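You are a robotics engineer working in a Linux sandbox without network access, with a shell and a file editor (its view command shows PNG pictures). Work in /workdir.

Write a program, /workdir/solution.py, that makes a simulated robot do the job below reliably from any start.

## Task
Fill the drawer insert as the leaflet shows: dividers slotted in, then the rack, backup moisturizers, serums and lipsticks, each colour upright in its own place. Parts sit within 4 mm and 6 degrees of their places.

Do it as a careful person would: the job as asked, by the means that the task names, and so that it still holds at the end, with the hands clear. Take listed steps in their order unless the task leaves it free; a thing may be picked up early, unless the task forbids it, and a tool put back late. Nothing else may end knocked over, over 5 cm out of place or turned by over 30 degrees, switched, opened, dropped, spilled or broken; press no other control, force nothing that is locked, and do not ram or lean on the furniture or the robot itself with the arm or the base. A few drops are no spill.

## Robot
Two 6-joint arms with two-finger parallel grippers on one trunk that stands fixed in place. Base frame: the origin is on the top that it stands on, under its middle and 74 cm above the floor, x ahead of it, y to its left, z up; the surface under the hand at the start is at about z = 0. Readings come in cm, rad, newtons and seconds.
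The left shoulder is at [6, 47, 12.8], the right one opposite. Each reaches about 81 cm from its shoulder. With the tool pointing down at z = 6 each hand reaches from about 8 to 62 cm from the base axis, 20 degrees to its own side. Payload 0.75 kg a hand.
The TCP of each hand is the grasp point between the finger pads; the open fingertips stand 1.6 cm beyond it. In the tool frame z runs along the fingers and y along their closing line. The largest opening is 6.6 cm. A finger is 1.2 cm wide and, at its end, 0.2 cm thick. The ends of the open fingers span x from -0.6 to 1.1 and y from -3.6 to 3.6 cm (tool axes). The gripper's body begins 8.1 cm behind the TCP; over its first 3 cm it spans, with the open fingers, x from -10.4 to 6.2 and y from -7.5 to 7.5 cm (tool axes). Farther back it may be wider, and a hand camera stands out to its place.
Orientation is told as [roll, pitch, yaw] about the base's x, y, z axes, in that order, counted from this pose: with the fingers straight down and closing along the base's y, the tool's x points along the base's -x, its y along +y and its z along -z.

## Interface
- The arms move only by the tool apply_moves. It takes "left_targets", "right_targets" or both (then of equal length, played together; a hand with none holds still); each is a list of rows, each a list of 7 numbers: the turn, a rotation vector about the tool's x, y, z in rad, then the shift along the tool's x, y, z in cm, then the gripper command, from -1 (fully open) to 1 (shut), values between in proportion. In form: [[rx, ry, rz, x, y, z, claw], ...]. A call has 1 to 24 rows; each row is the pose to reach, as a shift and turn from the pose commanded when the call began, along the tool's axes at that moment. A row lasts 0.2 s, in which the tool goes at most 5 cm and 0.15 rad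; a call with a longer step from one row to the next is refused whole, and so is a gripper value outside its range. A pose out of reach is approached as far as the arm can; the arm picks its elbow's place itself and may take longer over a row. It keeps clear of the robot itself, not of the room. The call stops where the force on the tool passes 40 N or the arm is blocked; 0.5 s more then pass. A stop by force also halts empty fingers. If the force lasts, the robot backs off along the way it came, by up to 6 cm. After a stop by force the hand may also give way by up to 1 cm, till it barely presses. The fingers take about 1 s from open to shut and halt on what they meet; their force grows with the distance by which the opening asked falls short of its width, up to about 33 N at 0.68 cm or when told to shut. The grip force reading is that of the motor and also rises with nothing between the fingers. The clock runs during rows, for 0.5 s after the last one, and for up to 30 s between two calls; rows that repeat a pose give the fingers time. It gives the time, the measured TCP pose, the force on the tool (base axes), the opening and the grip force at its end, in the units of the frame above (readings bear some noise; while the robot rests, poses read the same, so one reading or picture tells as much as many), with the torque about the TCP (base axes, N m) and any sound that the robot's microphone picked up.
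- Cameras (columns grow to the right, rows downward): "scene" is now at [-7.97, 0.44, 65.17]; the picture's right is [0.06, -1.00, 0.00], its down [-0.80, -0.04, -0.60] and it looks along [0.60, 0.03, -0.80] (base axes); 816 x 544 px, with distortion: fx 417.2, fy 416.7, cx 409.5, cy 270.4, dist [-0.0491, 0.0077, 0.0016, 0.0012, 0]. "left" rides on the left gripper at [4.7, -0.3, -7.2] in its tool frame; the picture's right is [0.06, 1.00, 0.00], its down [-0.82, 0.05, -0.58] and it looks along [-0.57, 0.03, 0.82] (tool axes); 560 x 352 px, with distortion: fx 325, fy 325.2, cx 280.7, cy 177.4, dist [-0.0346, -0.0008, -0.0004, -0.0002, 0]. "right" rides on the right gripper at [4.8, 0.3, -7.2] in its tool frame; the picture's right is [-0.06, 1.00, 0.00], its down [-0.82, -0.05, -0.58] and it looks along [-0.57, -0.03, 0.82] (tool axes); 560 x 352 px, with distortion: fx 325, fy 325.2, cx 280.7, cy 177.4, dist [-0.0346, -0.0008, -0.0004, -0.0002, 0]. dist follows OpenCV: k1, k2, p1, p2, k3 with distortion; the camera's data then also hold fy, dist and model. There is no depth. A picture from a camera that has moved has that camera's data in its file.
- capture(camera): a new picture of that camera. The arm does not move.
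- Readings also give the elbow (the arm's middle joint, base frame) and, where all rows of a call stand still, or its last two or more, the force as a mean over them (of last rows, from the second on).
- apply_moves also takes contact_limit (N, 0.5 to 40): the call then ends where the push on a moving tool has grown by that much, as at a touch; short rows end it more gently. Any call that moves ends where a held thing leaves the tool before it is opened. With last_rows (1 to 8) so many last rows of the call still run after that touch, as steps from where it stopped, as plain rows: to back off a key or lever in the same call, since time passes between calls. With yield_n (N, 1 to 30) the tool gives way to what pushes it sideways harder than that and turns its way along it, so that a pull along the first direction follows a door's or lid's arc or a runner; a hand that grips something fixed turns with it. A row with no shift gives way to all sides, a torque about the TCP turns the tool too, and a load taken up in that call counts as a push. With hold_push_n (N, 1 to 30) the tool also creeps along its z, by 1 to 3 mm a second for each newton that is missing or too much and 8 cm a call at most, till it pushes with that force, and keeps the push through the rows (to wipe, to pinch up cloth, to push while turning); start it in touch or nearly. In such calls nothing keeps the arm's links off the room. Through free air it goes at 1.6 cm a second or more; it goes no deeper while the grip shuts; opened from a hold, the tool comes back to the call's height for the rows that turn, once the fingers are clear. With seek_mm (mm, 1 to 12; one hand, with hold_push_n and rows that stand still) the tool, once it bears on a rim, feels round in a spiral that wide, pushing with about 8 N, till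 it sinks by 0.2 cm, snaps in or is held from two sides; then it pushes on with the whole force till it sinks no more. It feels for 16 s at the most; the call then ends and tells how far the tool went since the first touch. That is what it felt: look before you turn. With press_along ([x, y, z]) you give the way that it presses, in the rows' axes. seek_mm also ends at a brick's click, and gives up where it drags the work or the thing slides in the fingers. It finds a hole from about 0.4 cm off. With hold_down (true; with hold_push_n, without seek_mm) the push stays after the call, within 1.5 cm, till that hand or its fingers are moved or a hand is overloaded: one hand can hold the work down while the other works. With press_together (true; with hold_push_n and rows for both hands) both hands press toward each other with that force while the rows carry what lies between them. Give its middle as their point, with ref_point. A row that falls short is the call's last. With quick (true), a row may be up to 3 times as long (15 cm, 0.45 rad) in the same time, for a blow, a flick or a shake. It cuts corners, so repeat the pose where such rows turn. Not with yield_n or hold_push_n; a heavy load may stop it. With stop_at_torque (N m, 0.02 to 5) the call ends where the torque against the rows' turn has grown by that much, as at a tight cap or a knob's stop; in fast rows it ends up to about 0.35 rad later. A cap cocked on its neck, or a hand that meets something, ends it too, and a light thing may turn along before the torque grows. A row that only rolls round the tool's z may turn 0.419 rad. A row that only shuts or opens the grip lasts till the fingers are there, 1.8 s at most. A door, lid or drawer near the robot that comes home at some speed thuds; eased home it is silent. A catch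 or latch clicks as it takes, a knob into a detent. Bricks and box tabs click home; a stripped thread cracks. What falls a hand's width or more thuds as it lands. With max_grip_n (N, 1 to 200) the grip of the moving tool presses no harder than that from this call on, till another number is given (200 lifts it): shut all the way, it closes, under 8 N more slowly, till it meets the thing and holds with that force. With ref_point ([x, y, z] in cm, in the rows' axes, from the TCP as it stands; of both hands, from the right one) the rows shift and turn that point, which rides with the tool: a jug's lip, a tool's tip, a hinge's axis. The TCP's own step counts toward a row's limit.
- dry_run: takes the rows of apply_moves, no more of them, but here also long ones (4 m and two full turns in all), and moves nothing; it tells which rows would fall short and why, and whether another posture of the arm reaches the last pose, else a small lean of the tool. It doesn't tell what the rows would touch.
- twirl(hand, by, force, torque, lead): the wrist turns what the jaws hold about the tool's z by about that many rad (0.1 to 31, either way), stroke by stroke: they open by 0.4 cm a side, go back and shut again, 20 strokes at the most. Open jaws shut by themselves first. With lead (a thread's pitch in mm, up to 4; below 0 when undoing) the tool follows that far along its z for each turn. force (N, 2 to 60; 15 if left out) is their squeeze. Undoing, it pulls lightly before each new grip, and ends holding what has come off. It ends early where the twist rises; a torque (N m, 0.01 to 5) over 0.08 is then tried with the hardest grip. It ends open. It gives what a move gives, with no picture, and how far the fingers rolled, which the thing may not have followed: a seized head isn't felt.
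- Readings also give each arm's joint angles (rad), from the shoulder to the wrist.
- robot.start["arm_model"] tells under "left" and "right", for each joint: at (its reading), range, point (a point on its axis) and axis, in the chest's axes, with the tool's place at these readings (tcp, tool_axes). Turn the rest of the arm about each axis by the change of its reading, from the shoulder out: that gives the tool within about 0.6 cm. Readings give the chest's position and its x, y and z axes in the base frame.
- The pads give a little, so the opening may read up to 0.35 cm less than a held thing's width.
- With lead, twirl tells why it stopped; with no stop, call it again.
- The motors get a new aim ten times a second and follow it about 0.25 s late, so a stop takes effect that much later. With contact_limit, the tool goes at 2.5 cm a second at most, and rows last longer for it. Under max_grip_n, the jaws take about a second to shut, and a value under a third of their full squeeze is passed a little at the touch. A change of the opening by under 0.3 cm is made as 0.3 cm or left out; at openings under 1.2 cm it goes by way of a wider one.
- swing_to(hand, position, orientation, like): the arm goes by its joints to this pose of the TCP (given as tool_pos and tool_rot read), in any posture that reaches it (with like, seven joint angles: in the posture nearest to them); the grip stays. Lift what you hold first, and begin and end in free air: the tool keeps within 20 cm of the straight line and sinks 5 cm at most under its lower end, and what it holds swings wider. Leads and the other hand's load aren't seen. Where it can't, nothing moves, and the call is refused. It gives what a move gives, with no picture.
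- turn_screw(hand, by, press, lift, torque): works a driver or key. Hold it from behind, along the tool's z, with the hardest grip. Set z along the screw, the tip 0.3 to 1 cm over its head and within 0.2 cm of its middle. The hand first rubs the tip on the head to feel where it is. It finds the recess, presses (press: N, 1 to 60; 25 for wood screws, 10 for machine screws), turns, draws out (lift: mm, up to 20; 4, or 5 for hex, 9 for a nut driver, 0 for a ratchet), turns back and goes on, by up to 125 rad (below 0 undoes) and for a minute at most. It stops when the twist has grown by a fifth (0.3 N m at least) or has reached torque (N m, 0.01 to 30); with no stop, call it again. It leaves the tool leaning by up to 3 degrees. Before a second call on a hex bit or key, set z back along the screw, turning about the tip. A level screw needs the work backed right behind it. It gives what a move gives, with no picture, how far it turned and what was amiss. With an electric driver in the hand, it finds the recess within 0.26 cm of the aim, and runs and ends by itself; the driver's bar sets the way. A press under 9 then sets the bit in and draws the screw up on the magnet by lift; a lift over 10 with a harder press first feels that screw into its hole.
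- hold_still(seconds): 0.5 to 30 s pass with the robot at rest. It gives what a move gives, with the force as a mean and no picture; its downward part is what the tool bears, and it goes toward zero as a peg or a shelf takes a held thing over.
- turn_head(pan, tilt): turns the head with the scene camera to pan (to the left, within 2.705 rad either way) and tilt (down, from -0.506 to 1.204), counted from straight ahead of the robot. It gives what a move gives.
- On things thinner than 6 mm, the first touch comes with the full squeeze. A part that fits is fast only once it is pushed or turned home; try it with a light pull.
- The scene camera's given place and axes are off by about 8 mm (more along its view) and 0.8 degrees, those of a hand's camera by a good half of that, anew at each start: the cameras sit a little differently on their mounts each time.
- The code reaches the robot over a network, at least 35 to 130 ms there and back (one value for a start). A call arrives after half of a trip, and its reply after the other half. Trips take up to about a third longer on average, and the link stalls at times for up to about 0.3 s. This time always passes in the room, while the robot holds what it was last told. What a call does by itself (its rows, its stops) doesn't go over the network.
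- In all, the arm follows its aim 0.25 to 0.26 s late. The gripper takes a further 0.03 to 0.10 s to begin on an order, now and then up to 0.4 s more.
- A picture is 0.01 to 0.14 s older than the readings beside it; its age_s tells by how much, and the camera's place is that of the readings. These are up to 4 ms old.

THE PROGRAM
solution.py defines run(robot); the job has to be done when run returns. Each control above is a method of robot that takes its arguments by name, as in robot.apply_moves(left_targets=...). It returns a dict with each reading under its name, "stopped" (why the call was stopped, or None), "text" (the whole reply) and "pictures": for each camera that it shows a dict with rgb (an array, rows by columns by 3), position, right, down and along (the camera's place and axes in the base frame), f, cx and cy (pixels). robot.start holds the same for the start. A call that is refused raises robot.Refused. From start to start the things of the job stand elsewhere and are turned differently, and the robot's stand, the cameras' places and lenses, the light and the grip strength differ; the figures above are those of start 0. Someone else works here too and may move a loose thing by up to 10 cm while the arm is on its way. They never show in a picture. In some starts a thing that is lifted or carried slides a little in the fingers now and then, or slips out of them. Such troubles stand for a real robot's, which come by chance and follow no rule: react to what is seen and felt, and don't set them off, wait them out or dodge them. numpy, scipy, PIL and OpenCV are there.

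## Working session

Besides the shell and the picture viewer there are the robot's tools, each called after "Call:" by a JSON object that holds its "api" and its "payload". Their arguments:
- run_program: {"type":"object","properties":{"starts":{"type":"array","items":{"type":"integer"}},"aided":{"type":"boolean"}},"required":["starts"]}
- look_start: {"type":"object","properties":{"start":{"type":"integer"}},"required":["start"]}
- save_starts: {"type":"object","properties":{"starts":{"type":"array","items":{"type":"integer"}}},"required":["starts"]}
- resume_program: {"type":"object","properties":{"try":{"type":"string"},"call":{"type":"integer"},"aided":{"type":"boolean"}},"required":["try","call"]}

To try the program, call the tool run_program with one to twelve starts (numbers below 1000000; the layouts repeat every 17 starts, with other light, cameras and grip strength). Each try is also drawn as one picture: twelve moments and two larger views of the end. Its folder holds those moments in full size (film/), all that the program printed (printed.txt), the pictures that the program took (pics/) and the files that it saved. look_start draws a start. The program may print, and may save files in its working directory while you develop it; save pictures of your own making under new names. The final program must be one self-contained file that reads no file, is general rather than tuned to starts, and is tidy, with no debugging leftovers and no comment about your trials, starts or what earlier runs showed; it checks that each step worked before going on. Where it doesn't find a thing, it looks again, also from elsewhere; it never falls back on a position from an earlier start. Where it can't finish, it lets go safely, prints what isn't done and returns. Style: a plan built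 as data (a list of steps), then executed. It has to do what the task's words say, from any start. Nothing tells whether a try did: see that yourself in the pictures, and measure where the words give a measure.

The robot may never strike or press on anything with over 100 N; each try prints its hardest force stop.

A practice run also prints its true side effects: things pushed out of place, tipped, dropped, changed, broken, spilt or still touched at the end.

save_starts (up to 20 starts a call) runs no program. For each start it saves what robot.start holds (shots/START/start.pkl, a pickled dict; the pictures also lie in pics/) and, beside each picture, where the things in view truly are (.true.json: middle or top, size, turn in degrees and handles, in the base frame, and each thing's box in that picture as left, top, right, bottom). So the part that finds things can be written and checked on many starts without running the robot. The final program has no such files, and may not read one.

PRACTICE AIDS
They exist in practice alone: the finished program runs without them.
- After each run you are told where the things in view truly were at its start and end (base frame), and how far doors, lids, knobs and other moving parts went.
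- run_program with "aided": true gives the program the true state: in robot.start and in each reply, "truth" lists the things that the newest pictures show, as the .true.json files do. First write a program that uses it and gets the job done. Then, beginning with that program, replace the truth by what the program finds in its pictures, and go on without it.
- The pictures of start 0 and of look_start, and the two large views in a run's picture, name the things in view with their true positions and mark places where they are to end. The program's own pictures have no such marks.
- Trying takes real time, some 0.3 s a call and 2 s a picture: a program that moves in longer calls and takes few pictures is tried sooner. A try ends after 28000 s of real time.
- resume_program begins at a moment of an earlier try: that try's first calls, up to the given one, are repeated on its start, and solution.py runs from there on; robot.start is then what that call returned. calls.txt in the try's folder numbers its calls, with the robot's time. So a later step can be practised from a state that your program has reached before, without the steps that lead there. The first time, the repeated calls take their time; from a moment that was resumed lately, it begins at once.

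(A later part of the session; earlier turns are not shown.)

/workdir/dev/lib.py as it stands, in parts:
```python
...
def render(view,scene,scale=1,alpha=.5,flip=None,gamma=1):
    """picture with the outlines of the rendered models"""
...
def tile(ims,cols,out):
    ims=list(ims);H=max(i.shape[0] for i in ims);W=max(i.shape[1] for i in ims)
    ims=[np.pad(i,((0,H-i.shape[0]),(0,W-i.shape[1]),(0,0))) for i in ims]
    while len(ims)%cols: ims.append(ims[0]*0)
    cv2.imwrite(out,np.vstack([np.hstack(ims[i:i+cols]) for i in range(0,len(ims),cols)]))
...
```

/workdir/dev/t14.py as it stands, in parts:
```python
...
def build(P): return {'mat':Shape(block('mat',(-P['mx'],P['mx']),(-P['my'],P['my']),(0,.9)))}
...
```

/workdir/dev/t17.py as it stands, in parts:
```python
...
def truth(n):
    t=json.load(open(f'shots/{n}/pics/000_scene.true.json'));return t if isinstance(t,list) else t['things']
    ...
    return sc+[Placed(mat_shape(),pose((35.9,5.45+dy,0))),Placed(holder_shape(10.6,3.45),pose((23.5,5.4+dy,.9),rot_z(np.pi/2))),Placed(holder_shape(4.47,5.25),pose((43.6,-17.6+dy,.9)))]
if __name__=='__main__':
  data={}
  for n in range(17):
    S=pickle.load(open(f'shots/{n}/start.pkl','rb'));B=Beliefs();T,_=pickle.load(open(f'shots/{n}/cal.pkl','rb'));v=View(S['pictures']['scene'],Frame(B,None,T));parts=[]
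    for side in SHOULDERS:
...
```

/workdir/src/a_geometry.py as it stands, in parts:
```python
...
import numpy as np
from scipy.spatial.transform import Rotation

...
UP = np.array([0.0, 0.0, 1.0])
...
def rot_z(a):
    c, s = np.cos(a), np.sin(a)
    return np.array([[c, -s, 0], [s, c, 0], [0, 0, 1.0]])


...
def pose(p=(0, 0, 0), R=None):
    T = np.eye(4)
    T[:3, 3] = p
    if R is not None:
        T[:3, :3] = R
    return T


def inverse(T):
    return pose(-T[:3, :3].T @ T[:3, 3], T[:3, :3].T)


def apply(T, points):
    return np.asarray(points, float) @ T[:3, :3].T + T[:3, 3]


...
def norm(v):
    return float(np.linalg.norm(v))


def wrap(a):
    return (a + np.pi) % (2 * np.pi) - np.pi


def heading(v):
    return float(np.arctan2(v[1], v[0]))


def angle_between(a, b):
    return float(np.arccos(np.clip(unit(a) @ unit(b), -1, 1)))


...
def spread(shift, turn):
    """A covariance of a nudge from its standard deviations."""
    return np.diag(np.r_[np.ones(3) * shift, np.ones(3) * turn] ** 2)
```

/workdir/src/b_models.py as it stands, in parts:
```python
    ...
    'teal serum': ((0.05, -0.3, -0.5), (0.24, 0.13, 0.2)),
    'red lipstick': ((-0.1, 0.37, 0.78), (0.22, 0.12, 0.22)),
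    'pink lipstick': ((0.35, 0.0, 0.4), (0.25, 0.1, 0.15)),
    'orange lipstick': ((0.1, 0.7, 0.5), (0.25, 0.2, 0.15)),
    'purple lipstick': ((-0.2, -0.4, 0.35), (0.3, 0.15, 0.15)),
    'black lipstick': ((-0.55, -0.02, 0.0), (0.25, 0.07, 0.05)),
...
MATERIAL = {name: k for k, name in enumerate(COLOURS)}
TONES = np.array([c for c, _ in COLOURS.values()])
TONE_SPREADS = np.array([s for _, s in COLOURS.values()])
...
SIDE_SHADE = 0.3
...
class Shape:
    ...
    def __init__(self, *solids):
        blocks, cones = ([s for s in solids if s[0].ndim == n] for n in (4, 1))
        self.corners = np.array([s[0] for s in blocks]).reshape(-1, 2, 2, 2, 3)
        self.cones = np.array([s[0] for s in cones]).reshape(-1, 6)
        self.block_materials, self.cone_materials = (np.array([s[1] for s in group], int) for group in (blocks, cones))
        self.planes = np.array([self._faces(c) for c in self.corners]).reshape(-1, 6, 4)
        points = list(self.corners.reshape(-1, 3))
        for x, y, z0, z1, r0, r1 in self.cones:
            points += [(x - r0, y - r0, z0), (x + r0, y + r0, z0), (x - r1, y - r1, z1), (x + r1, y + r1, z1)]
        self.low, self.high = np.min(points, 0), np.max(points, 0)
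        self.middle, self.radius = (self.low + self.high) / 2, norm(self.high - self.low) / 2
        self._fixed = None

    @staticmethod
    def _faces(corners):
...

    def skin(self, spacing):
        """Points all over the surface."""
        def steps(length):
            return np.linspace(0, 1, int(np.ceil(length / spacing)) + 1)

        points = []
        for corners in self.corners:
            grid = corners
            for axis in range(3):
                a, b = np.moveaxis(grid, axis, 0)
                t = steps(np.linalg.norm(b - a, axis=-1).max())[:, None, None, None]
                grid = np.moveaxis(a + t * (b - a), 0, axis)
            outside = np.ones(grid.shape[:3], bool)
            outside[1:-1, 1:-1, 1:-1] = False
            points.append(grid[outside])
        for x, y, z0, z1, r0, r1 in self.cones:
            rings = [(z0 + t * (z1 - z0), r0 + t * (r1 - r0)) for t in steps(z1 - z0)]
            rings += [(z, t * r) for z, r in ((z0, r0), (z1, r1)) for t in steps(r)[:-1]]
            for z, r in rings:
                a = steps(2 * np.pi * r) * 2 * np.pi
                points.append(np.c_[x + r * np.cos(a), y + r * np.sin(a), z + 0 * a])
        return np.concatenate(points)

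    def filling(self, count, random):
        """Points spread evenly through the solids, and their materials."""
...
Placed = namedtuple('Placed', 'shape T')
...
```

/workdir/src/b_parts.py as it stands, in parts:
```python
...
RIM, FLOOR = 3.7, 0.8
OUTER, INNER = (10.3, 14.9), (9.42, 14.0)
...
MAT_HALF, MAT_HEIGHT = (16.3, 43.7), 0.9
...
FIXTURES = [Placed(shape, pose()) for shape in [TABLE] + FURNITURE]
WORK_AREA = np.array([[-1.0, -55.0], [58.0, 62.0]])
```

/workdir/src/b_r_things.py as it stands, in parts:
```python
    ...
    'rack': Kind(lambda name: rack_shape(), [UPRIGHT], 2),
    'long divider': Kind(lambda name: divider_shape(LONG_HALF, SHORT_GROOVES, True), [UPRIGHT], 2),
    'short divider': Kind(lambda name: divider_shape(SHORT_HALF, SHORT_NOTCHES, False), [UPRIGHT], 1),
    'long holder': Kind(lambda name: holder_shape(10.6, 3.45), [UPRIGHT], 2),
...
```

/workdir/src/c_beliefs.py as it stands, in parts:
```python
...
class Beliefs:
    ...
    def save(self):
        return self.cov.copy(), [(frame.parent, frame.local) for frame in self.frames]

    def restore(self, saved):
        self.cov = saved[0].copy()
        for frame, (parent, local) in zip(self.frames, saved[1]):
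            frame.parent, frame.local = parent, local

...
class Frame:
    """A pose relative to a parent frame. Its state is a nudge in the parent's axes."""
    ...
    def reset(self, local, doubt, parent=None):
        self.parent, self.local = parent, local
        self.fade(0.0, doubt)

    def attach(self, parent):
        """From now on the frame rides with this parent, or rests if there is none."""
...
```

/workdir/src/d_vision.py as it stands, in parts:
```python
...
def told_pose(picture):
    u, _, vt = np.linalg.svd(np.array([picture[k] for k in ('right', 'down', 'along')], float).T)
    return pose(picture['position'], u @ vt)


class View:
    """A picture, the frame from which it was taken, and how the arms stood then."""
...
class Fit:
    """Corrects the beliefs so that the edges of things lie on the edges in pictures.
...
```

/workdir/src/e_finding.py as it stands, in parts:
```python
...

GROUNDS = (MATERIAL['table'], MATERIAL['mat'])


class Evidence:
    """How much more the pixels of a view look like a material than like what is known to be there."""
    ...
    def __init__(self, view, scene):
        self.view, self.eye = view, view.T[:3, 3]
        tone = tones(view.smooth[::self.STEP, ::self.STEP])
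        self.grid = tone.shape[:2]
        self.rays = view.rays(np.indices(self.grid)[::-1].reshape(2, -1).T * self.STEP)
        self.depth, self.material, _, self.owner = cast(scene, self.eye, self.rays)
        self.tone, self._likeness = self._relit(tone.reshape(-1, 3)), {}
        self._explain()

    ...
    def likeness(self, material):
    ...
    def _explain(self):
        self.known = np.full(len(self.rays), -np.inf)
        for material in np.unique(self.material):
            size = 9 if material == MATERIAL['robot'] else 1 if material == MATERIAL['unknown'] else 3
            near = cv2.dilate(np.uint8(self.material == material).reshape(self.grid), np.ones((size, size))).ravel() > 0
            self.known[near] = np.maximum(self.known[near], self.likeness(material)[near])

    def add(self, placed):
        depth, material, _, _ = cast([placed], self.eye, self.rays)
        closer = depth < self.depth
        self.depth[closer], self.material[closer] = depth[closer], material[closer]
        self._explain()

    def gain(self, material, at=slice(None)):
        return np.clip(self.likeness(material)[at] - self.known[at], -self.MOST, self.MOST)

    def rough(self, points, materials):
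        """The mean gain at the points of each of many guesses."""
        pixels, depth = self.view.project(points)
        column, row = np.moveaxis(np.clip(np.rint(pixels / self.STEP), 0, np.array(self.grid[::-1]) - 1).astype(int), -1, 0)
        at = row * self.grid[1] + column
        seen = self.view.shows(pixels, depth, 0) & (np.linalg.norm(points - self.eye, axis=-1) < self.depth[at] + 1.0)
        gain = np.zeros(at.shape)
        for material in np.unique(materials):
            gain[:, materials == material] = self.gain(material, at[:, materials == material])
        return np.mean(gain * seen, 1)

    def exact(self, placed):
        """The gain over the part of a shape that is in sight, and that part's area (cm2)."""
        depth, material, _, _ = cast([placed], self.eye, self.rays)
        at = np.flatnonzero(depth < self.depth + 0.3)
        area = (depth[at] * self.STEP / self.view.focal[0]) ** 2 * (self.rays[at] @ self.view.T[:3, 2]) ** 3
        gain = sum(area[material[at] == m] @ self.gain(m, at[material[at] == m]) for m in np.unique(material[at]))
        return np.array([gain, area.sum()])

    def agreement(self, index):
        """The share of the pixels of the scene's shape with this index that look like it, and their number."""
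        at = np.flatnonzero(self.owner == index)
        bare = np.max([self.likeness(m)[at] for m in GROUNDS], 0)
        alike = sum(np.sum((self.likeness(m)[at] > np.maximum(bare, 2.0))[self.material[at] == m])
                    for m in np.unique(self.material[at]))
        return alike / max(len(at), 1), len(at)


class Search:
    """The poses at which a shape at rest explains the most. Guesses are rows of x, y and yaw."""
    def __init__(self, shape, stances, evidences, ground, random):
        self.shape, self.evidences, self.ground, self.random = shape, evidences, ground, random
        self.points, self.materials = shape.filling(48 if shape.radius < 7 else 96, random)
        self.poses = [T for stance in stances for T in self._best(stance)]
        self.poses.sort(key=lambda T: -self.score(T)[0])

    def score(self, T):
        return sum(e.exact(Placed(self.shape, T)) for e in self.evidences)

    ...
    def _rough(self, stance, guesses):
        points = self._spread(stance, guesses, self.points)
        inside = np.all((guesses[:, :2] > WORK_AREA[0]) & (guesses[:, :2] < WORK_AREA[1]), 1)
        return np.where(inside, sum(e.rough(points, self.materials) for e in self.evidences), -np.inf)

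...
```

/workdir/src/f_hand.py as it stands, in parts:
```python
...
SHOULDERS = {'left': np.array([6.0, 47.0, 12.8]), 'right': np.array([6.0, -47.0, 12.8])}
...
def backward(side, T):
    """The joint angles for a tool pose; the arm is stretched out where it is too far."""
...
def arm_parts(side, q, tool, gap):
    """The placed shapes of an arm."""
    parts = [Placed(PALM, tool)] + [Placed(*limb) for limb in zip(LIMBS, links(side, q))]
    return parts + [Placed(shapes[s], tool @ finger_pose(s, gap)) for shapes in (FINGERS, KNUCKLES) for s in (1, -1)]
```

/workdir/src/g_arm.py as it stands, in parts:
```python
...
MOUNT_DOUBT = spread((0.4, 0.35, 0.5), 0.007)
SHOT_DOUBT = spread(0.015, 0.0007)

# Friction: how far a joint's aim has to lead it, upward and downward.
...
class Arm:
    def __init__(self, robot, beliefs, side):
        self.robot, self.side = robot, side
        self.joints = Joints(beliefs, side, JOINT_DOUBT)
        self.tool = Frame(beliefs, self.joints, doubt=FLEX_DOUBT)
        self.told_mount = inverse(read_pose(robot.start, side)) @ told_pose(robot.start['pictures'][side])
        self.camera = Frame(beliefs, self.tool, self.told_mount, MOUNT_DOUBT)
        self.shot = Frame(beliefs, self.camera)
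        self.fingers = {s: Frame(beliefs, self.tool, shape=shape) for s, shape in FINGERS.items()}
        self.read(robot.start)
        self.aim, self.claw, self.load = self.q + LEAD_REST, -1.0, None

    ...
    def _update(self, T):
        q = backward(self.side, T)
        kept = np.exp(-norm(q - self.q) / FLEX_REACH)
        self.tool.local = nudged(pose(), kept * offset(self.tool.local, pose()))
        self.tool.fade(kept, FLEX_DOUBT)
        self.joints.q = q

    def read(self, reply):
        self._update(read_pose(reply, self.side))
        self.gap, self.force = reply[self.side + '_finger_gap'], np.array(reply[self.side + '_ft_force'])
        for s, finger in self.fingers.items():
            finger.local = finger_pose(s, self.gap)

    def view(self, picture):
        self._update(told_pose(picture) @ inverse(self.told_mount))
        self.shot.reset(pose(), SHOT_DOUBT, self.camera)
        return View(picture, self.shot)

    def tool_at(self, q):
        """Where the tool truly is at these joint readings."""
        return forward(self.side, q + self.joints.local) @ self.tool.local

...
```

View /workdir/v/a.png

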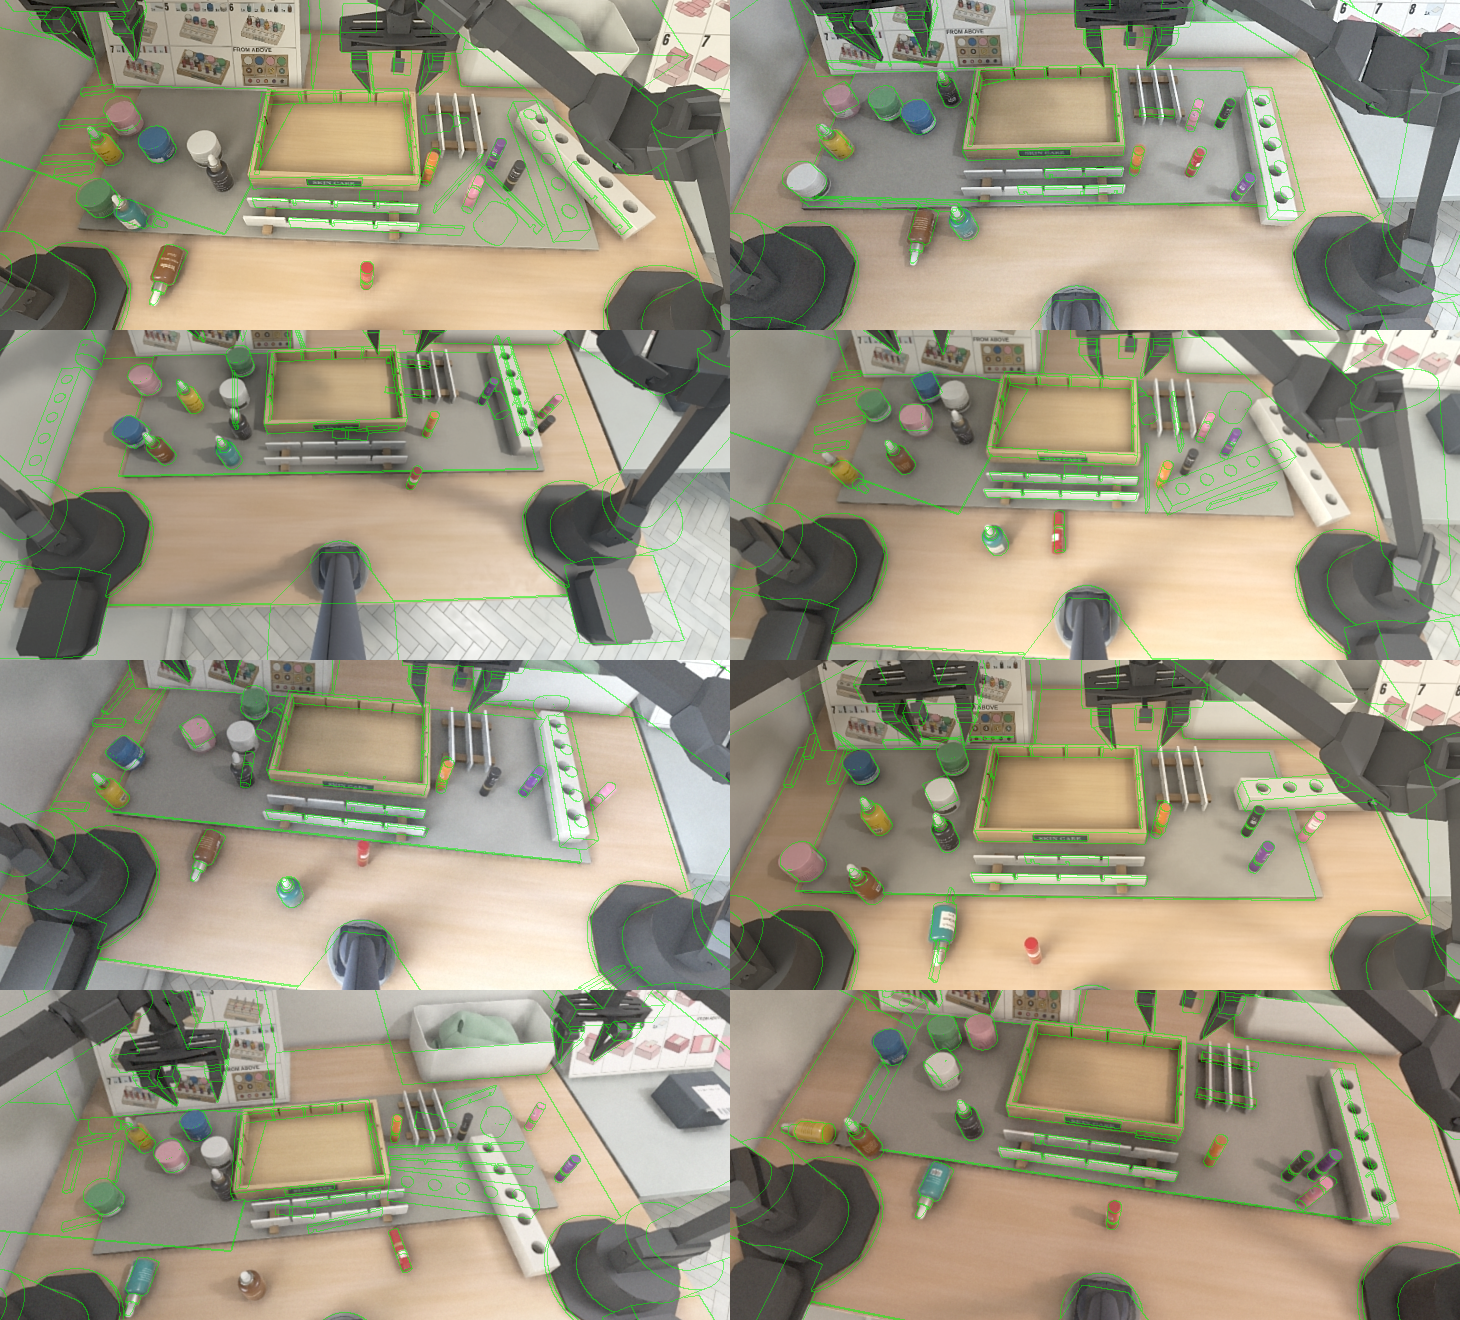

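```bash
cd /workdir; export OMP_NUM_THREADS=1
python3 - <<'EOF'
s=open('src/e_finding.py').read()
s=s.replace('''GROUNDS = (MATERIAL['table'], MATERIAL['mat'])
''','''GROUNDS = (MATERIAL['table'], MATERIAL['mat'])
GREYS = (MATERIAL['unknown'], MATERIAL['mat'], MATERIAL['rack'], MATERIAL['robot'])
''')
s=s.replace('''            size = 9 if material == MATERIAL['robot'] else 1 if material == MATERIAL['unknown'] else 3
            near = cv2.dilate(np.uint8(self.material == material).reshape(self.grid), np.ones((size, size))).ravel() > 0
            self.known[near] = np.maximum(self.known[near], self.likeness(material)[near])
''','''            size = 9 if material in (MATERIAL['robot'], MATERIAL['unknown']) else 3
            near = cv2.dilate(np.uint8(self.material == material).reshape(self.grid), np.ones((size, size))).ravel() > 0
            for look in GREYS if material == MATERIAL['unknown'] else [material]:
                self.known[near] = np.maximum(self.known[near], self.likeness(look)[near])
''')
s=s.replace('''        inside = np.all((guesses[:, :2] > WORK_AREA[0]) & (guesses[:, :2] < WORK_AREA[1]), 1)
''','''        inside = np.all((points[..., :2] > WORK_AREA[0]) & (points[..., :2] < WORK_AREA[1]), (1, 2))
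''')
open('src/e_finding.py','w').write(s)
s=open('src/b_parts.py').read()
s=s.replace("WORK_AREA = np.array([[-1.0, -55.0], [58.0, 62.0]])","WORK_AREA = np.array([[-3.0, -60.0], [64.0, 64.0]])")
open('src/b_parts.py','w').write(s)
s=open('src/b_models.py').read()
s=s.replace('''        self._fixed = None

''','''        self._fixed, self._skins = None, {}

''')
s=s.replace('''    def skin(self, spacing):
        """Points all over the surface."""
        def steps''','''    def skin(self, spacing):
        """Points all over the surface."""
        if spacing not in self._skins:
            self._skins[spacing] = self._cover(spacing)
        return self._skins[spacing]

    def _cover(self, spacing):
        def steps''')
s=s.replace("'pink lipstick': ((0.35, 0.0, 0.4), (0.25, 0.1, 0.15))","'pink lipstick': ((0.4, -0.01, 0.41), (0.22, 0.07, 0.11))")
s=s.replace("'orange lipstick': ((0.1, 0.7, 0.5), (0.25, 0.2, 0.15))","'orange lipstick': ((0.1, 0.75, 0.52), (0.22, 0.2, 0.09))")
s=s.replace("'purple lipstick': ((-0.2, -0.4, 0.35), (0.3, 0.15, 0.15))","'purple lipstick': ((-0.1, -0.42, 0.31), (0.24, 0.13, 0.1))")
open('src/b_models.py','w').write(s)
s=open('src/a_geometry.py').read()
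s=s.replace("from scipy.spatial.transform","from scipy.spatial import cKDTree\nfrom scipy.spatial.transform")
open('src/a_geometry.py','w').write(s)
s=open('src/g_arm.py').read()
s=s.replace('''        self.shot = Frame(beliefs, self.camera)
''','')
s=s.replace('''        q = backward(self.side, T)
        kept =''','''        for frame in self.camera.beliefs.frames:
            if frame.parent is self.camera:
                frame.attach(None)
        q = backward(self.side, T)
        kept =''')
s=s.replace('''    def view(self, picture):
        self._update(told_pose(picture) @ inverse(self.told_mount))
        self.shot.reset(pose(), SHOT_DOUBT, self.camera)
        return View(picture, self.shot)
''','''    def read_picture(self, picture):
        self._update(told_pose(picture) @ inverse(self.told_mount))
''')
s=s.replace("SHOT_DOUBT = spread(0.015, 0.0007)\n","")
open('src/g_arm.py','w').write(s)
EOF
cat > src/h_world.py <<'EOF'
# ----------------------------------------------------------------------------
# The world as the robot believes it to be
# ----------------------------------------------------------------------------

HEAD_DOUBT = spread(0.8, 0.012)
SHOT_DOUBT = spread(0.015, 0.0007)
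SHOTS_KEPT = 16


class Thing(Frame):
    def __init__(self, beliefs, name, kind):
        super().__init__(beliefs, shape=KINDS[kind].build(name))
        self.name, self.kind, self.found = name, kind, False

    @property
    def middle(self):
        return apply(self.T, self.shape.middle)


class World:
    def __init__(self, robot):
        self.robot, self.beliefs, self.random = robot, Beliefs(), np.random.default_rng(0)
        self.arms = {side: Arm(robot, self.beliefs, side) for side in SHOULDERS}
        self.things = {name: Thing(self.beliefs, name, kind) for name, kind in INVENTORY}
        self.mat, self.insert, self.rack = (self.things[name] for name in ('mat', 'insert', 'rack'))
        self.head = Frame(self.beliefs)
        self.shots = [Frame(self.beliefs) for _ in range(SHOTS_KEPT)]

    def known(self, without=()):
        return [thing for thing in self.things.values() if thing.found and thing not in without]

    def of_kind(self, kind):
        return [thing for thing in self.things.values() if thing.kind == kind]

    def ground(self, xy):
        """The height of the table, the mat or the insert's floor at these places."""
        level = np.zeros(len(xy))
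        for thing, half, height in ((self.mat, MAT_HALF, MAT_HEIGHT), (self.insert, INNER, FLOOR)):
            if thing.found:
                T = thing.T
                level[np.all(np.abs((xy - T[:2, 3]) @ T[:2, :2]) < half, 1)] = T[2, 3] + height
        return level

    def aim_head(self, pan, tilt):
        self.robot.turn_head(pan=pan, tilt=tilt)
        self.robot.hold_still(seconds=0.5)
        self.head.reset(told_pose(self.robot.capture(camera='scene')['pictures']['scene']), HEAD_DOUBT)

    def look(self, *cameras):
        views = []
        for camera in cameras:
            picture = self.robot.capture(camera=camera)['pictures'][camera]
            note('PIC', camera, '-')  #DBG
            if camera in self.arms:
                self.arms[camera].read_picture(picture)
            self.shots.append(self.shots.pop(0))
            self.shots[-1].reset(pose(), SHOT_DOUBT, self.arms[camera].camera if camera in self.arms else self.head)
            views.append(View(picture, self.shots[-1], camera, {side: (arm.q, arm.gap) for side, arm in self.arms.items()}))
        return views

    def scene(self, view, without=()):
        """The placed shapes that a view shows: the things first."""
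        shapes = [Placed(thing.shape, thing.T) for thing in self.known(without)] + FIXTURES
        for side, (q, gap) in view.postures.items():
            arm = self.arms[side]
            tool = view.T @ inverse(arm.camera.local) if side == view.camera else arm.tool_at(q)
            shapes += arm_parts(side, q + arm.joints.local, tool, gap)
        return shapes

    def fit(self, views, things, rounds=3):
        return Fit(self.beliefs, [(view, thing) for view in views for thing in things], self.scene, rounds)

    def _rest_doubts(self, thing, T):
        """How far a thing may be from a guess: if it lies level, and if it is propped up."""
        corners = apply(T, thing.shape.skin(2.0))[:, :2]
        ledge = np.ptp(self.ground(np.r_[corners + 0.4, corners - 0.4])) > 0.1
        size = thing.shape.radius
        yaw = min(0.25, 0.8 / size)
        level = spread((0.4, 0.4, 0.4), (0.3 / size, 0.3 / size, yaw)) if ledge else spread((0.4, 0.4, 0.03), (0.004, 0.004, yaw))
        return level, spread(0.5, (min(0.2, 0.8 / size), min(0.2, 0.8 / size), yaw))

    def _search(self, thing, views, evidences):
        """Looks for one thing. Of the likely poses, the one whose colours and edges fit best is taken."""
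        kind = KINDS[thing.kind]
        search = Search(thing.shape, kind.stances, evidences, self.ground, self.random)
        if thing is self.mat:
            thing.reset(search.poses[0], spread((0.3, 0.3, 0.0), (0.0, 0.0, 0.01)))
            gain, area = search.score(thing.T)
            thing.found = gain > 0.3 * area > 0
            return
        least = 0.5 * search.score(search.poses[0])[0]
        guesses = [T for T in search.poses[:4] if search.score(T)[0] >= least]
        if thing.kind in ('insert', 'short divider', 'lipstick'):
            guesses += [end_for_end(thing, T) for T in guesses[:2] if thing.kind != 'lipstick' or T[2, 2] < 0.5]
        doubts = [self._rest_doubts(thing, T) for T in guesses]
        before, results = self.beliefs.save(), []

        def attempt(T, doubt, penalty):
            self.beliefs.restore(before)
            thing.reset(T, doubt)
            support, count = self.fit(views, [thing]).support()
            gain, area = search.score(thing.T)
            merit = gain + (support - 0.3) * count
            results.append((merit - penalty * abs(merit), support, count, gain / max(area, 1.0), thing.T, self.beliefs.save()))

        thing.found = True
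        for T, (level, _) in zip(guesses, doubts):
            attempt(T, level, 0.0)
        if results:
            best = int(np.argmax([r[0] for r in results]))
            attempt(results[best][4], doubts[best][1], 0.05)
        merit, support, count, gain, _, after = max(results, key=lambda r: r[0], default=(0, 0, 0, 0, None, None))
        thing.found = support > 0.33 and count >= 12 and gain > 0.15 and support + gain > 0.8
        self.beliefs.restore(after if thing.found else before)
        note('SEARCH', thing.name, thing.found, thing.middle, f'tilt {np.degrees(angle_between(thing.T[:3, 2], UP)):.0f} sup {support:.2f} n {count} gain {gain:.2f}', np.round([r[0] for r in results]))  #DBG

    def find(self, things, views):
        """Looks for things all over the table. Returns those that weren't found."""
        for thing in things:
            thing.found = False
        evidences = None
        for thing in things:
            evidences = evidences or [Evidence(view, self.scene(view)) for view in views]
            self._search(thing, views, evidences)
            if thing in (self.mat, self.insert):
                evidences = None
            elif thing.found:
                for evidence in evidences:
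                    evidence.add(Placed(thing.shape, thing.T))
        return [thing for thing in things if not thing.found]


def end_for_end(thing, T):
    """The pose turned half round about the upright through the thing's middle."""
    middle = pose(apply(T, thing.shape.middle))
    return middle @ pose(R=rot_z(np.pi)) @ inverse(middle) @ T
EOF
cat > dev/t18.py <<'EOF'
exec(open('/workdir/dev/t17.py').read().split("if __name__")[0])
class R:
    def __init__(s,n): s.start=pickle.load(open(f'shots/{n}/start.pkl','rb'))
    def capture(s,camera): return s.start
ims=[];log=[]
def note(*a):
    if a[0]=='SEARCH': log.append(a[1:])
def compare(W,n):
    """names of things that are missing or off"""
    tr=truth(n);out=[]
    names=['insert']+['long divider']*2+['short divider']*3+[c+' jar' for c in JARS]+[c+' serum' for c in SERUMS]+['rack','red lipstick']
    for name,t in zip(names,tr):
        c=[th for th in W.known() if th.name.startswith(name)]
        if not c: out.append(name+' MISSING');continue
        th=min(c,key=lambda th:norm(th.middle-t['centre']));d=th.middle-t['centre'];tilt=np.degrees(angle_between(th.T[:3,2],UP))
        yaw=np.degrees(wrap(heading(th.T[:3,0])-np.radians(t['yaw']+90*(name=='insert')))) if name in('insert','short divider') else 0
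        if norm(d)>LIMIT or abs(tilt-t['tilt'])>4 or abs(yaw)>2: out.append(f"{name} off {d.round(1)} tilt {tilt:.0f}/{t['tilt']} yaw {yaw:.0f}")
    return out+[t.name+' MISSING' for t in W.things.values() if not t.found and (t.kind=='lipstick' or 'holder' in t.kind)]
LIMIT=1.5
if __name__=='__main__' and 't18' in sys.argv[0]:
  for n in map(int,sys.argv[1:]):
    W=World(R(n));W.head.reset(told_pose(W.robot.start['pictures']['scene']),HEAD_DOUBT);t=time.time();log.clear()
    vs=W.look('scene');W.find(list(W.things.values()),vs);v=vs[0]
    print(n,round(time.time()-t,1),W.mat.T[:2,3],*compare(W,n),sep=' | ')
    if len(sys.argv)==2:
        for l in log: print(*l)
    ims.append(render(v,W.scene(v),gamma=.7)[130:460,60:790])
  tile(ims,2,'v/a.png')
EOF
rm v/a.png; python3 dev/t18.py 0 3 4 8 10 14 15 16
```

```text
0 | 6.5 | [36.73  -1.402] | short divider MISSING | short divider MISSING | short divider MISSING | pink jar off [ 1.5  1.  -0.9] tilt 3/0 yaw 0 | green jar off [ 1.2  1.1 -0.9] tilt 1/0 yaw 0 | black serum MISSING | yellow serum off [ 1.3  0.9 -0.9] tilt 0/0 yaw 0 | black lipstick MISSING | long holder MISSING
3 | 6.2 | [36.042  8.328] | insert off [ 0.9  1.3 -0. ] tilt 0/0 yaw 0 | long divider off [-2.4  1.2  0. ] tilt 0/0 yaw 0 | long divider off [1.  1.2 0. ] tilt 0/0 yaw 0 | short divider off [  1.1 -21.7  -0.9] tilt 1/0 yaw -180 | short divider off [  1.1 -18.2  -0.9] tilt 1/0 yaw -180 | short divider off [  1.1 -14.7  -0.9] tilt 1/0 yaw -180 | white jar off [ 0.9  1.6 -0.2] tilt 2/0 yaw 0 | blue jar off [0.8 1.3 0.1] tilt 0/0 yaw 0 | pink jar off [ 1.2  1.9 -0.3] tilt 2/0 yaw 0 | green jar off [0.8 1.4 0.1] tilt 0/0 yaw 0 | brown serum off [ 0.9  1.3 -0.3] tilt 91/90 yaw 0 | black serum off [0.9 1.3 0. ] tilt 0/0 yaw 0 | yellow serum off [0.7 1.3 0.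 ] tilt 0/0 yaw 0 | teal serum off [1.1 1.2 0. ] tilt 0/0 yaw 0 | rack off [ 1.6  0.8 -0.7] tilt 1/0 yaw 0 | red lipstick off [1.1 1.2 0. ] tilt 0/0 yaw 0 | short holder MISSING
4 | 5.3 | [35.023  6.025] | insert off [-0.   1.7 -0. ] tilt 0/0 yaw 0 | long divider off [ 0.   1.6 -0. ] tilt 0/0 yaw 0 | long divider off [ 3.4  1.6 -0. ] tilt 0/0 yaw 0 | short divider off [-17.2 -21.   -0.9] tilt 0/0 yaw -178 | short divider off [-17.2 -17.5  -0.9] tilt 0/0 yaw -178 | short divider off [-17.2 -14.   -0.9] tilt 0/0 yaw -178 | white jar off [0.1 1.7 0.1] tilt 0/0 yaw 0 | blue jar off [ 0.2  2.  -0.1] tilt 2/0 yaw 0 | pink jar off [0.2 1.9 0.1] tilt 0/0 yaw 0 | green jar off [0.1 1.7 0.1] tilt 0/0 yaw 0 | brown serum off [0.  1.9 0. ] tilt 0/0 yaw 0 | black serum off [0.1 1.8 0. ] tilt 0/0 yaw 0 | yellow serum off [0.  1.7 0. ] tilt 0/0 yaw 0 | teal serum off [0.1 1.8 0. ] tilt 0/0 yaw 0 | rack off [ 0.5  1.2 -0.8] tilt 1/0 yaw 0 | red lipstick off [11.7 -2.8  1. ] tilt 1/0 yaw 0 | short holder MISSING
8 | 5.8 | [36.601  0.331] | insert off [ 1.5 -0.1 -0. ] tilt 0/0 yaw -1 | long divider off [ 1.6  0.1 -0. ] tilt 0/0 yaw 0 | long divider off [1.6 0.1 0. ] tilt 0/0 yaw 0 | short divider MISSING | short divider MISSING | short divider MISSING | white jar MISSING | blue jar off [ 1.8 -0.1  0.1] tilt 0/0 yaw 0 | pink jar off [ 1.9 -0.   0.1] tilt 0/0 yaw 0 | green jar off [ 2.7  0.6 -0.8] tilt 0/0 yaw 0 | brown serum off [1.7 0.  0. ] tilt 0/0 yaw 0 | black serum off [ 1.7 -0.   0. ] tilt 0/0 yaw 0 | yellow serum off [ 2.4  0.7 -0.9] tilt 0/0 yaw 0 | teal serum off [1.7 0.3 0. ] tilt 0/0 yaw 0 | red lipstick off [ 1.6  0.2 -0.2] tilt 89/90 yaw 0 | black lipstick MISSING | short holder MISSING
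10 | 6.3 | [35.908  4.938] | short divider MISSING | short divider MISSING | short divider MISSING | white jar MISSING | blue jar off [ 1.4  1.1 -0.6] tilt 6/21 yaw 0 | yellow serum off [ 1.4  1.3 -0.6] tilt 1/0 yaw 0 | rack off [ 5.3  0.4 -0.1] tilt 1/0 yaw 0 | long holder MISSING
14 | 6.1 | [36.487  6.045] | short divider MISSING | short divider MISSING | short divider MISSING | rack off [ 2.4 -0.9 -0.8] tilt 1/3 yaw 0 | red lipstick MISSING | red lipstick MISSING | short holder MISSING
15 | 6.0 | [34.832 -0.341] | long divider MISSING | long divider MISSING | short divider off [-22.7  12.1   0. ] tilt 0/0 yaw 88 | short divider off [-22.7  15.6   0. ] tilt 0/0 yaw 88 | short divider off [-22.7  19.1   0. ] tilt 0/0 yaw 88 | rack off [-1.6 -0.3  0.1] tilt 0/0 yaw 0
16 | 6.6 | [37.151  0.105] | insert off [ 1.7  0.1 -0. ] tilt 0/0 yaw -1 | long divider off [-1.7  0.3 -0. ] tilt 0/0 yaw 0 | long divider off [ 1.7  0.3 -0. ] tilt 0/0 yaw 0 | short divider off [-14.8  61.9  -0.9] tilt 0/0 yaw -1 | short divider off [-14.8  65.4  -0.9] tilt 0/0 yaw -1 | short divider off [-14.8  68.9  -0.9] tilt 0/0 yaw -1 | white jar off [2.  0.1 0.1] tilt 0/0 yaw 0 | blue jar off [ 2.8  0.8 -0.8] tilt 0/0 yaw 0 | pink jar off [2.1 0.1 0.1] tilt 0/0 yaw 0 | green jar off [2.  0.  0.1] tilt 0/0 yaw 0 | brown serum off [2.1 0.4 0. ] tilt 1/0 yaw 0 | black serum off [1.9 0.3 0. ] tilt 0/0 yaw 0 | yellow serum off [ 2.3  0.6 -0. ] tilt 90/90 yaw 0 | teal serum off [ 2.   0.4 -0. ] tilt 90/90 yaw 0 | rack MISSING | red lipstick off [1.6 0.5 0. ] tilt 0/0 yaw 0
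```

View /workdir/v/a.png

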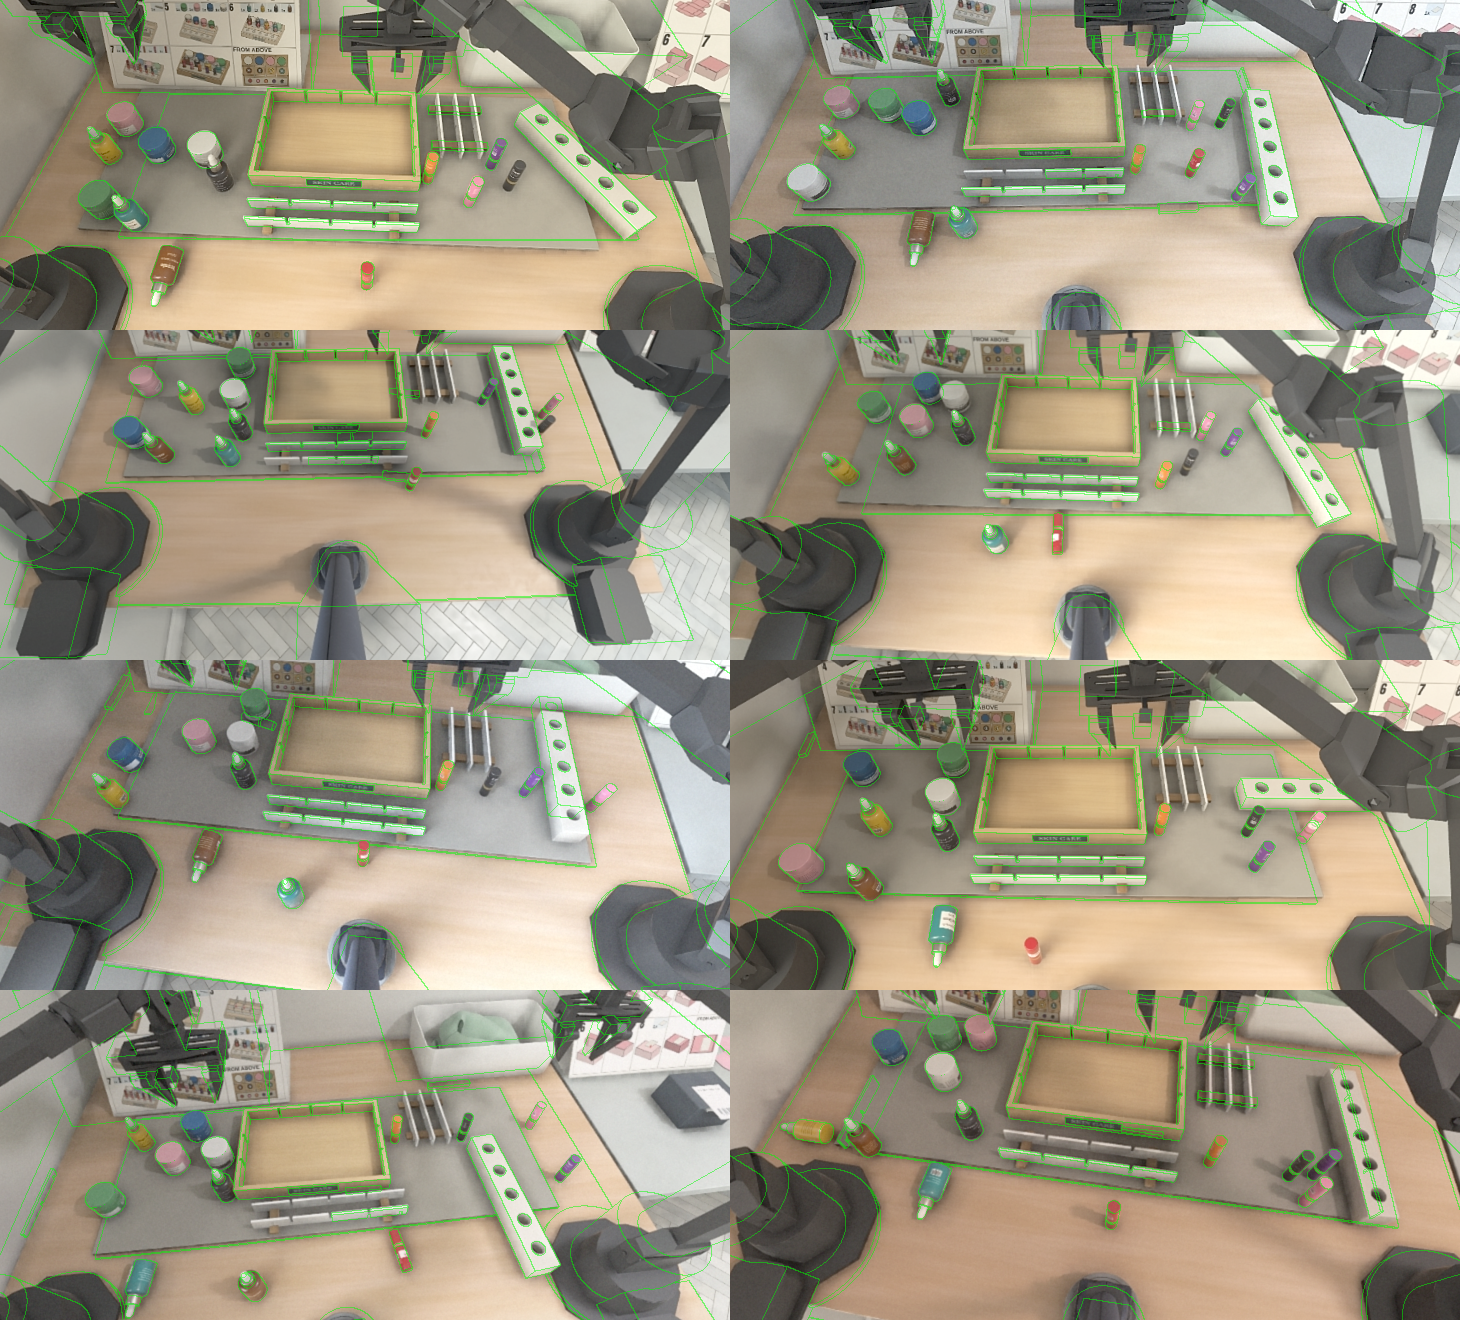

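```bash
cd /workdir; export OMP_NUM_THREADS=1
python3 - <<'EOF'
s=open('src/e_finding.py').read()
a=s.index("        self.tone, self._likeness =");b=s.index("    def add(self")
s=s[:a]+'''        self.likeness = self._likeness(self._relit(tone.reshape(-1, 3)))
        self.best = self.likeness.max(0)
        self.grounds = GROUNDS if MATERIAL['mat'] in self.material else GROUNDS[:1]
        self._explain()

    def _relit(self, tone):
        """Takes out the colour cast, the uneven light and the shadows, as the table and the mat show them."""
        ground = np.isin(self.material, GROUNDS + (MATERIAL['wood'],))
        miss = tone - TONES[self.material]
        some = miss[ground][::max(1, ground.sum() // 400)] if ground.any() else miss[:1]
        crowd = np.exp(-0.5 * np.sum(((some[:, None] - some) / [0.4, 0.04, 0.03]) ** 2, 2))
        light = np.average(some, 0, crowd[np.argmax(crowd.sum(1))])
        miss -= light
        bare = ground * np.exp(-0.5 * np.sum((miss / TONE_SPREADS[self.material])[:, 1:] ** 2, 1))
        level = np.zeros(len(tone))
        for size, brighter, darker in ((31, 0.3, 0.45), (9, 0.12, 0.3)):
            rest = miss[:, 0] - level
            weight = bare * np.exp(-0.5 * (rest / np.where(rest > 0, brighter, darker)) ** 2)
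            total, count = (cv2.blur(cv2.blur(np.float32(x).reshape(self.grid), (size, size)), (size, size)).ravel()
                            for x in (weight * rest, weight))
            level += total / (count + 0.05)
        return np.float32(tone - light - np.outer(level, [1, 0, 0]))

    @staticmethod
    def _likeness(tone):
        """The log density of each pixel's tones for each material."""
        shade = np.outer(~np.isin(np.arange(len(TONES)), GROUNDS), [0.4 * SIDE_SHADE, 0, 0])
        centre, scale = TONES - shade, np.hypot(TONE_SPREADS, shade)
        terms = np.float32(np.c_[np.ones_like(centre), -2 * centre, centre ** 2] / np.tile(scale, 3) ** 2)
        miss = terms @ np.c_[tone ** 2, tone, np.ones_like(tone)].T
        density = (1 + miss / 12) ** -7.5 / np.float32(np.prod(scale, 1))[:, None]
        return np.log(density + 0.3 * density[MATERIAL['unknown']] + 0.3)

    def _explain(self):
        self.known = np.full(len(self.rays), -np.inf, np.float32)
        for material in np.unique(self.material):
            size = 9 if material in (MATERIAL['robot'], MATERIAL['unknown']) else 3
            near = cv2.dilate(np.uint8(self.material == material).reshape(self.grid), np.ones((size, size))).ravel() > 0
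            for look in GREYS if material == MATERIAL['unknown'] else self.grounds if material in GROUNDS else [material]:
                np.maximum(self.known, self.likeness[look], out=self.known, where=near)

'''+s[b:]
s=s.replace('''        return np.clip(self.likeness(material)[at] - self.known[at], -self.MOST, self.MOST)
''','''        """Where another material fits much better, nothing is gained."""
        like = self.likeness[material, at]
        return np.clip(like - self.known[at], -self.MOST, np.maximum(like - self.best[at] + self.MOST, 0))
''')
s=s.replace('''        gain = np.zeros(at.shape)
        for material in np.unique(materials):
            gain[:, materials == material] = self.gain(material, at[:, materials == material])
        return np.mean(gain * seen, 1)
''','''        return np.mean(self.gain(materials, at) * seen, 1)
''')
s=s.replace('''        gain = sum(area[material[at] == m] @ self.gain(m, at[material[at] == m]) for m in np.unique(material[at]))
        return np.array([gain, area.sum()])
''','''        return np.array([area @ self.gain(material[at], at), area.sum()])
''')
s=s.replace('''        bare = np.max([self.likeness(m)[at] for m in GROUNDS], 0)
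        alike = sum(np.sum((self.likeness(m)[at] > np.maximum(bare, 2.0))[self.material[at] == m])
                    for m in np.unique(self.material[at]))
        return alike / max(len(at), 1), len(at)
''','''        bare = self.likeness[np.ix_(GROUNDS, at)].max(0)
        alike = self.likeness[self.material[at], at] > np.maximum(bare, self.best[at] - self.MOST)
        return alike.sum() / max(len(at), 1), len(at)
''')
s=s.replace("shape.filling(48 if shape.radius < 7 else 96, random)","shape.filling(int(np.clip(0.5 * shape.radius ** 2, 64, 600)), random)")
open('src/e_finding.py','w').write(s)
s=open('dev/t18.py').read()
s=s.replace("d=th.middle-t['centre'];","d=th.middle-t['centre']-D0;").replace("tr=truth(n);out=[]","tr=truth(n);out=[];D0=(W.insert.middle-tr[0]['centre'])*[1,1,0]").replace("norm(th.middle-t['centre']))","norm(th.middle-t['centre']-D0))")
s=s.replace("W.mat.T[:2,3],","(W.mat.T[:2,3]-(W.insert.middle-truth(n)[0]['centre'])[:2]).round(1),").replace("LIMIT=1.5","LIMIT=1.2")
s=s.replace("    return out+[t.name","    return list(dict.fromkeys(o[:32] for o in out))+[t.name")
open('dev/t18.py','w').write(s)
EOF
rm v/a.png; python3 dev/t18.py 0 3 4 8 10 14 15 16
cat > dev/t19.py <<'EOF'
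exec(open('/workdir/dev/t18.py').read())
for n in (4,10,15,16):
    W=World(R(n));W.head.reset(told_pose(W.robot.start['pictures']['scene']),HEAD_DOUBT)
    vs=W.look('scene');W.find([W.mat,W.insert],vs);v=vs[0];E=Evidence(v,W.scene(v))
    for m in('divider','black lipstick'):
        g=E.gain(MATERIAL[m]).reshape(E.grid);im=cv2.resize(np.uint8(np.clip(128+g*50,0,255)),None,fx=2,fy=2,interpolation=0)[130:460,60:790];ims.append(np.dstack([im]*3))
tile(ims,2,'v/b.png')
EOF
python3 dev/t19.py
```

```text
0 | 6.8 | [35.9  2.3] | short divider off [ 0.4 -0.4 -0. | short divider off [-0.3 -0.1  0. | short divider off [-0.6 -0.4  0. | pink jar off [ 1.4  1.  -1.2] ti | green jar off [ 1.   1.1 -1.1] t | brown serum off [ 4.1  0.3 -0.2] | yellow serum off [ 0.9  0.7 -0.9 | long holder MISSING
3 | 6.4 | [35.5  4. ] | short divider off [ 0.3 -0.2  0. | short divider off [ 1.8 -0.3  0. | short divider off [1.8 3.2 0. ]  | white jar off [ 0.4  0.9 -1. ] t | short holder MISSING
4 | 5.7 | [35.1  1.9] | short divider off [ 9.6 79.3 -0. | short divider off [ 9.6 82.8 -0. | short divider off [ 9.6 86.3 -0. | short holder MISSING
8 | 5.8 | [35.2  2.5] | short divider off [ 0.3 -0.2  0. | short divider off [ 0.9 -0.4 -0. | short divider off [ 0.9  3.1 -0. | white jar off [0.3 0.5 0.3] tilt | green jar off [ 0.9  1.1 -1.2] t | black lipstick MISSING | long holder MISSING | short holder MISSING
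10 | 6.5 | [35.   3.8] | short divider off [ 1.  -0.3 -0. | short divider off [ 1.   3.2 -0. | short divider off [ 1.   6.7 -0. | white jar off [-14.7 -26.4   0.5 | blue jar off [ 0.6  0.3 -0.4] ti | yellow serum off [ 0.8  0.7 -0.7 | long holder MISSING
14 | 6.5 | [36.1  3.7] | short divider off [ 2.4 -0.3 -0. | short divider off [ 0.7 -0.2  0. | short divider off [0.7 3.3 0.3]  | rack off [ 1.1 -0.5 -0.5] tilt 2 | long holder MISSING
15 | 6.4 | [35.2  0.5] | long divider off [-0.  -1.4 -0.9 | long divider off [ 3.4 -1.4 -0.9 | short divider off [-23.4  22.6   | short divider off [-23.4  26.1   | short divider off [-23.4  29.6   | white jar off [ 0.7  0.9 -0.8] t | blue jar off [ 1.2  1.1 -0.8] ti | pink jar off [ 0.9  1.3 -0.8] ti | green jar off [ 0.9  1.8 -0.9] t | black serum off [ 0.3  1.  -0.9] | yellow serum off [ 1.1  1.4 -0.9 | rack MISSING | long holder MISSING | short holder MISSING
16 | 6.0 | [34.4  3.1] | short divider off [ 0.5 -3.9  0. | short divider off [ 0.5 -0.4  0. | short divider off [0.5 3.1 0.6]  | white jar off [0.3 0.3 0.1] tilt | blue jar off [ 1.1  1.  -0.9] ti | short holder MISSING
```

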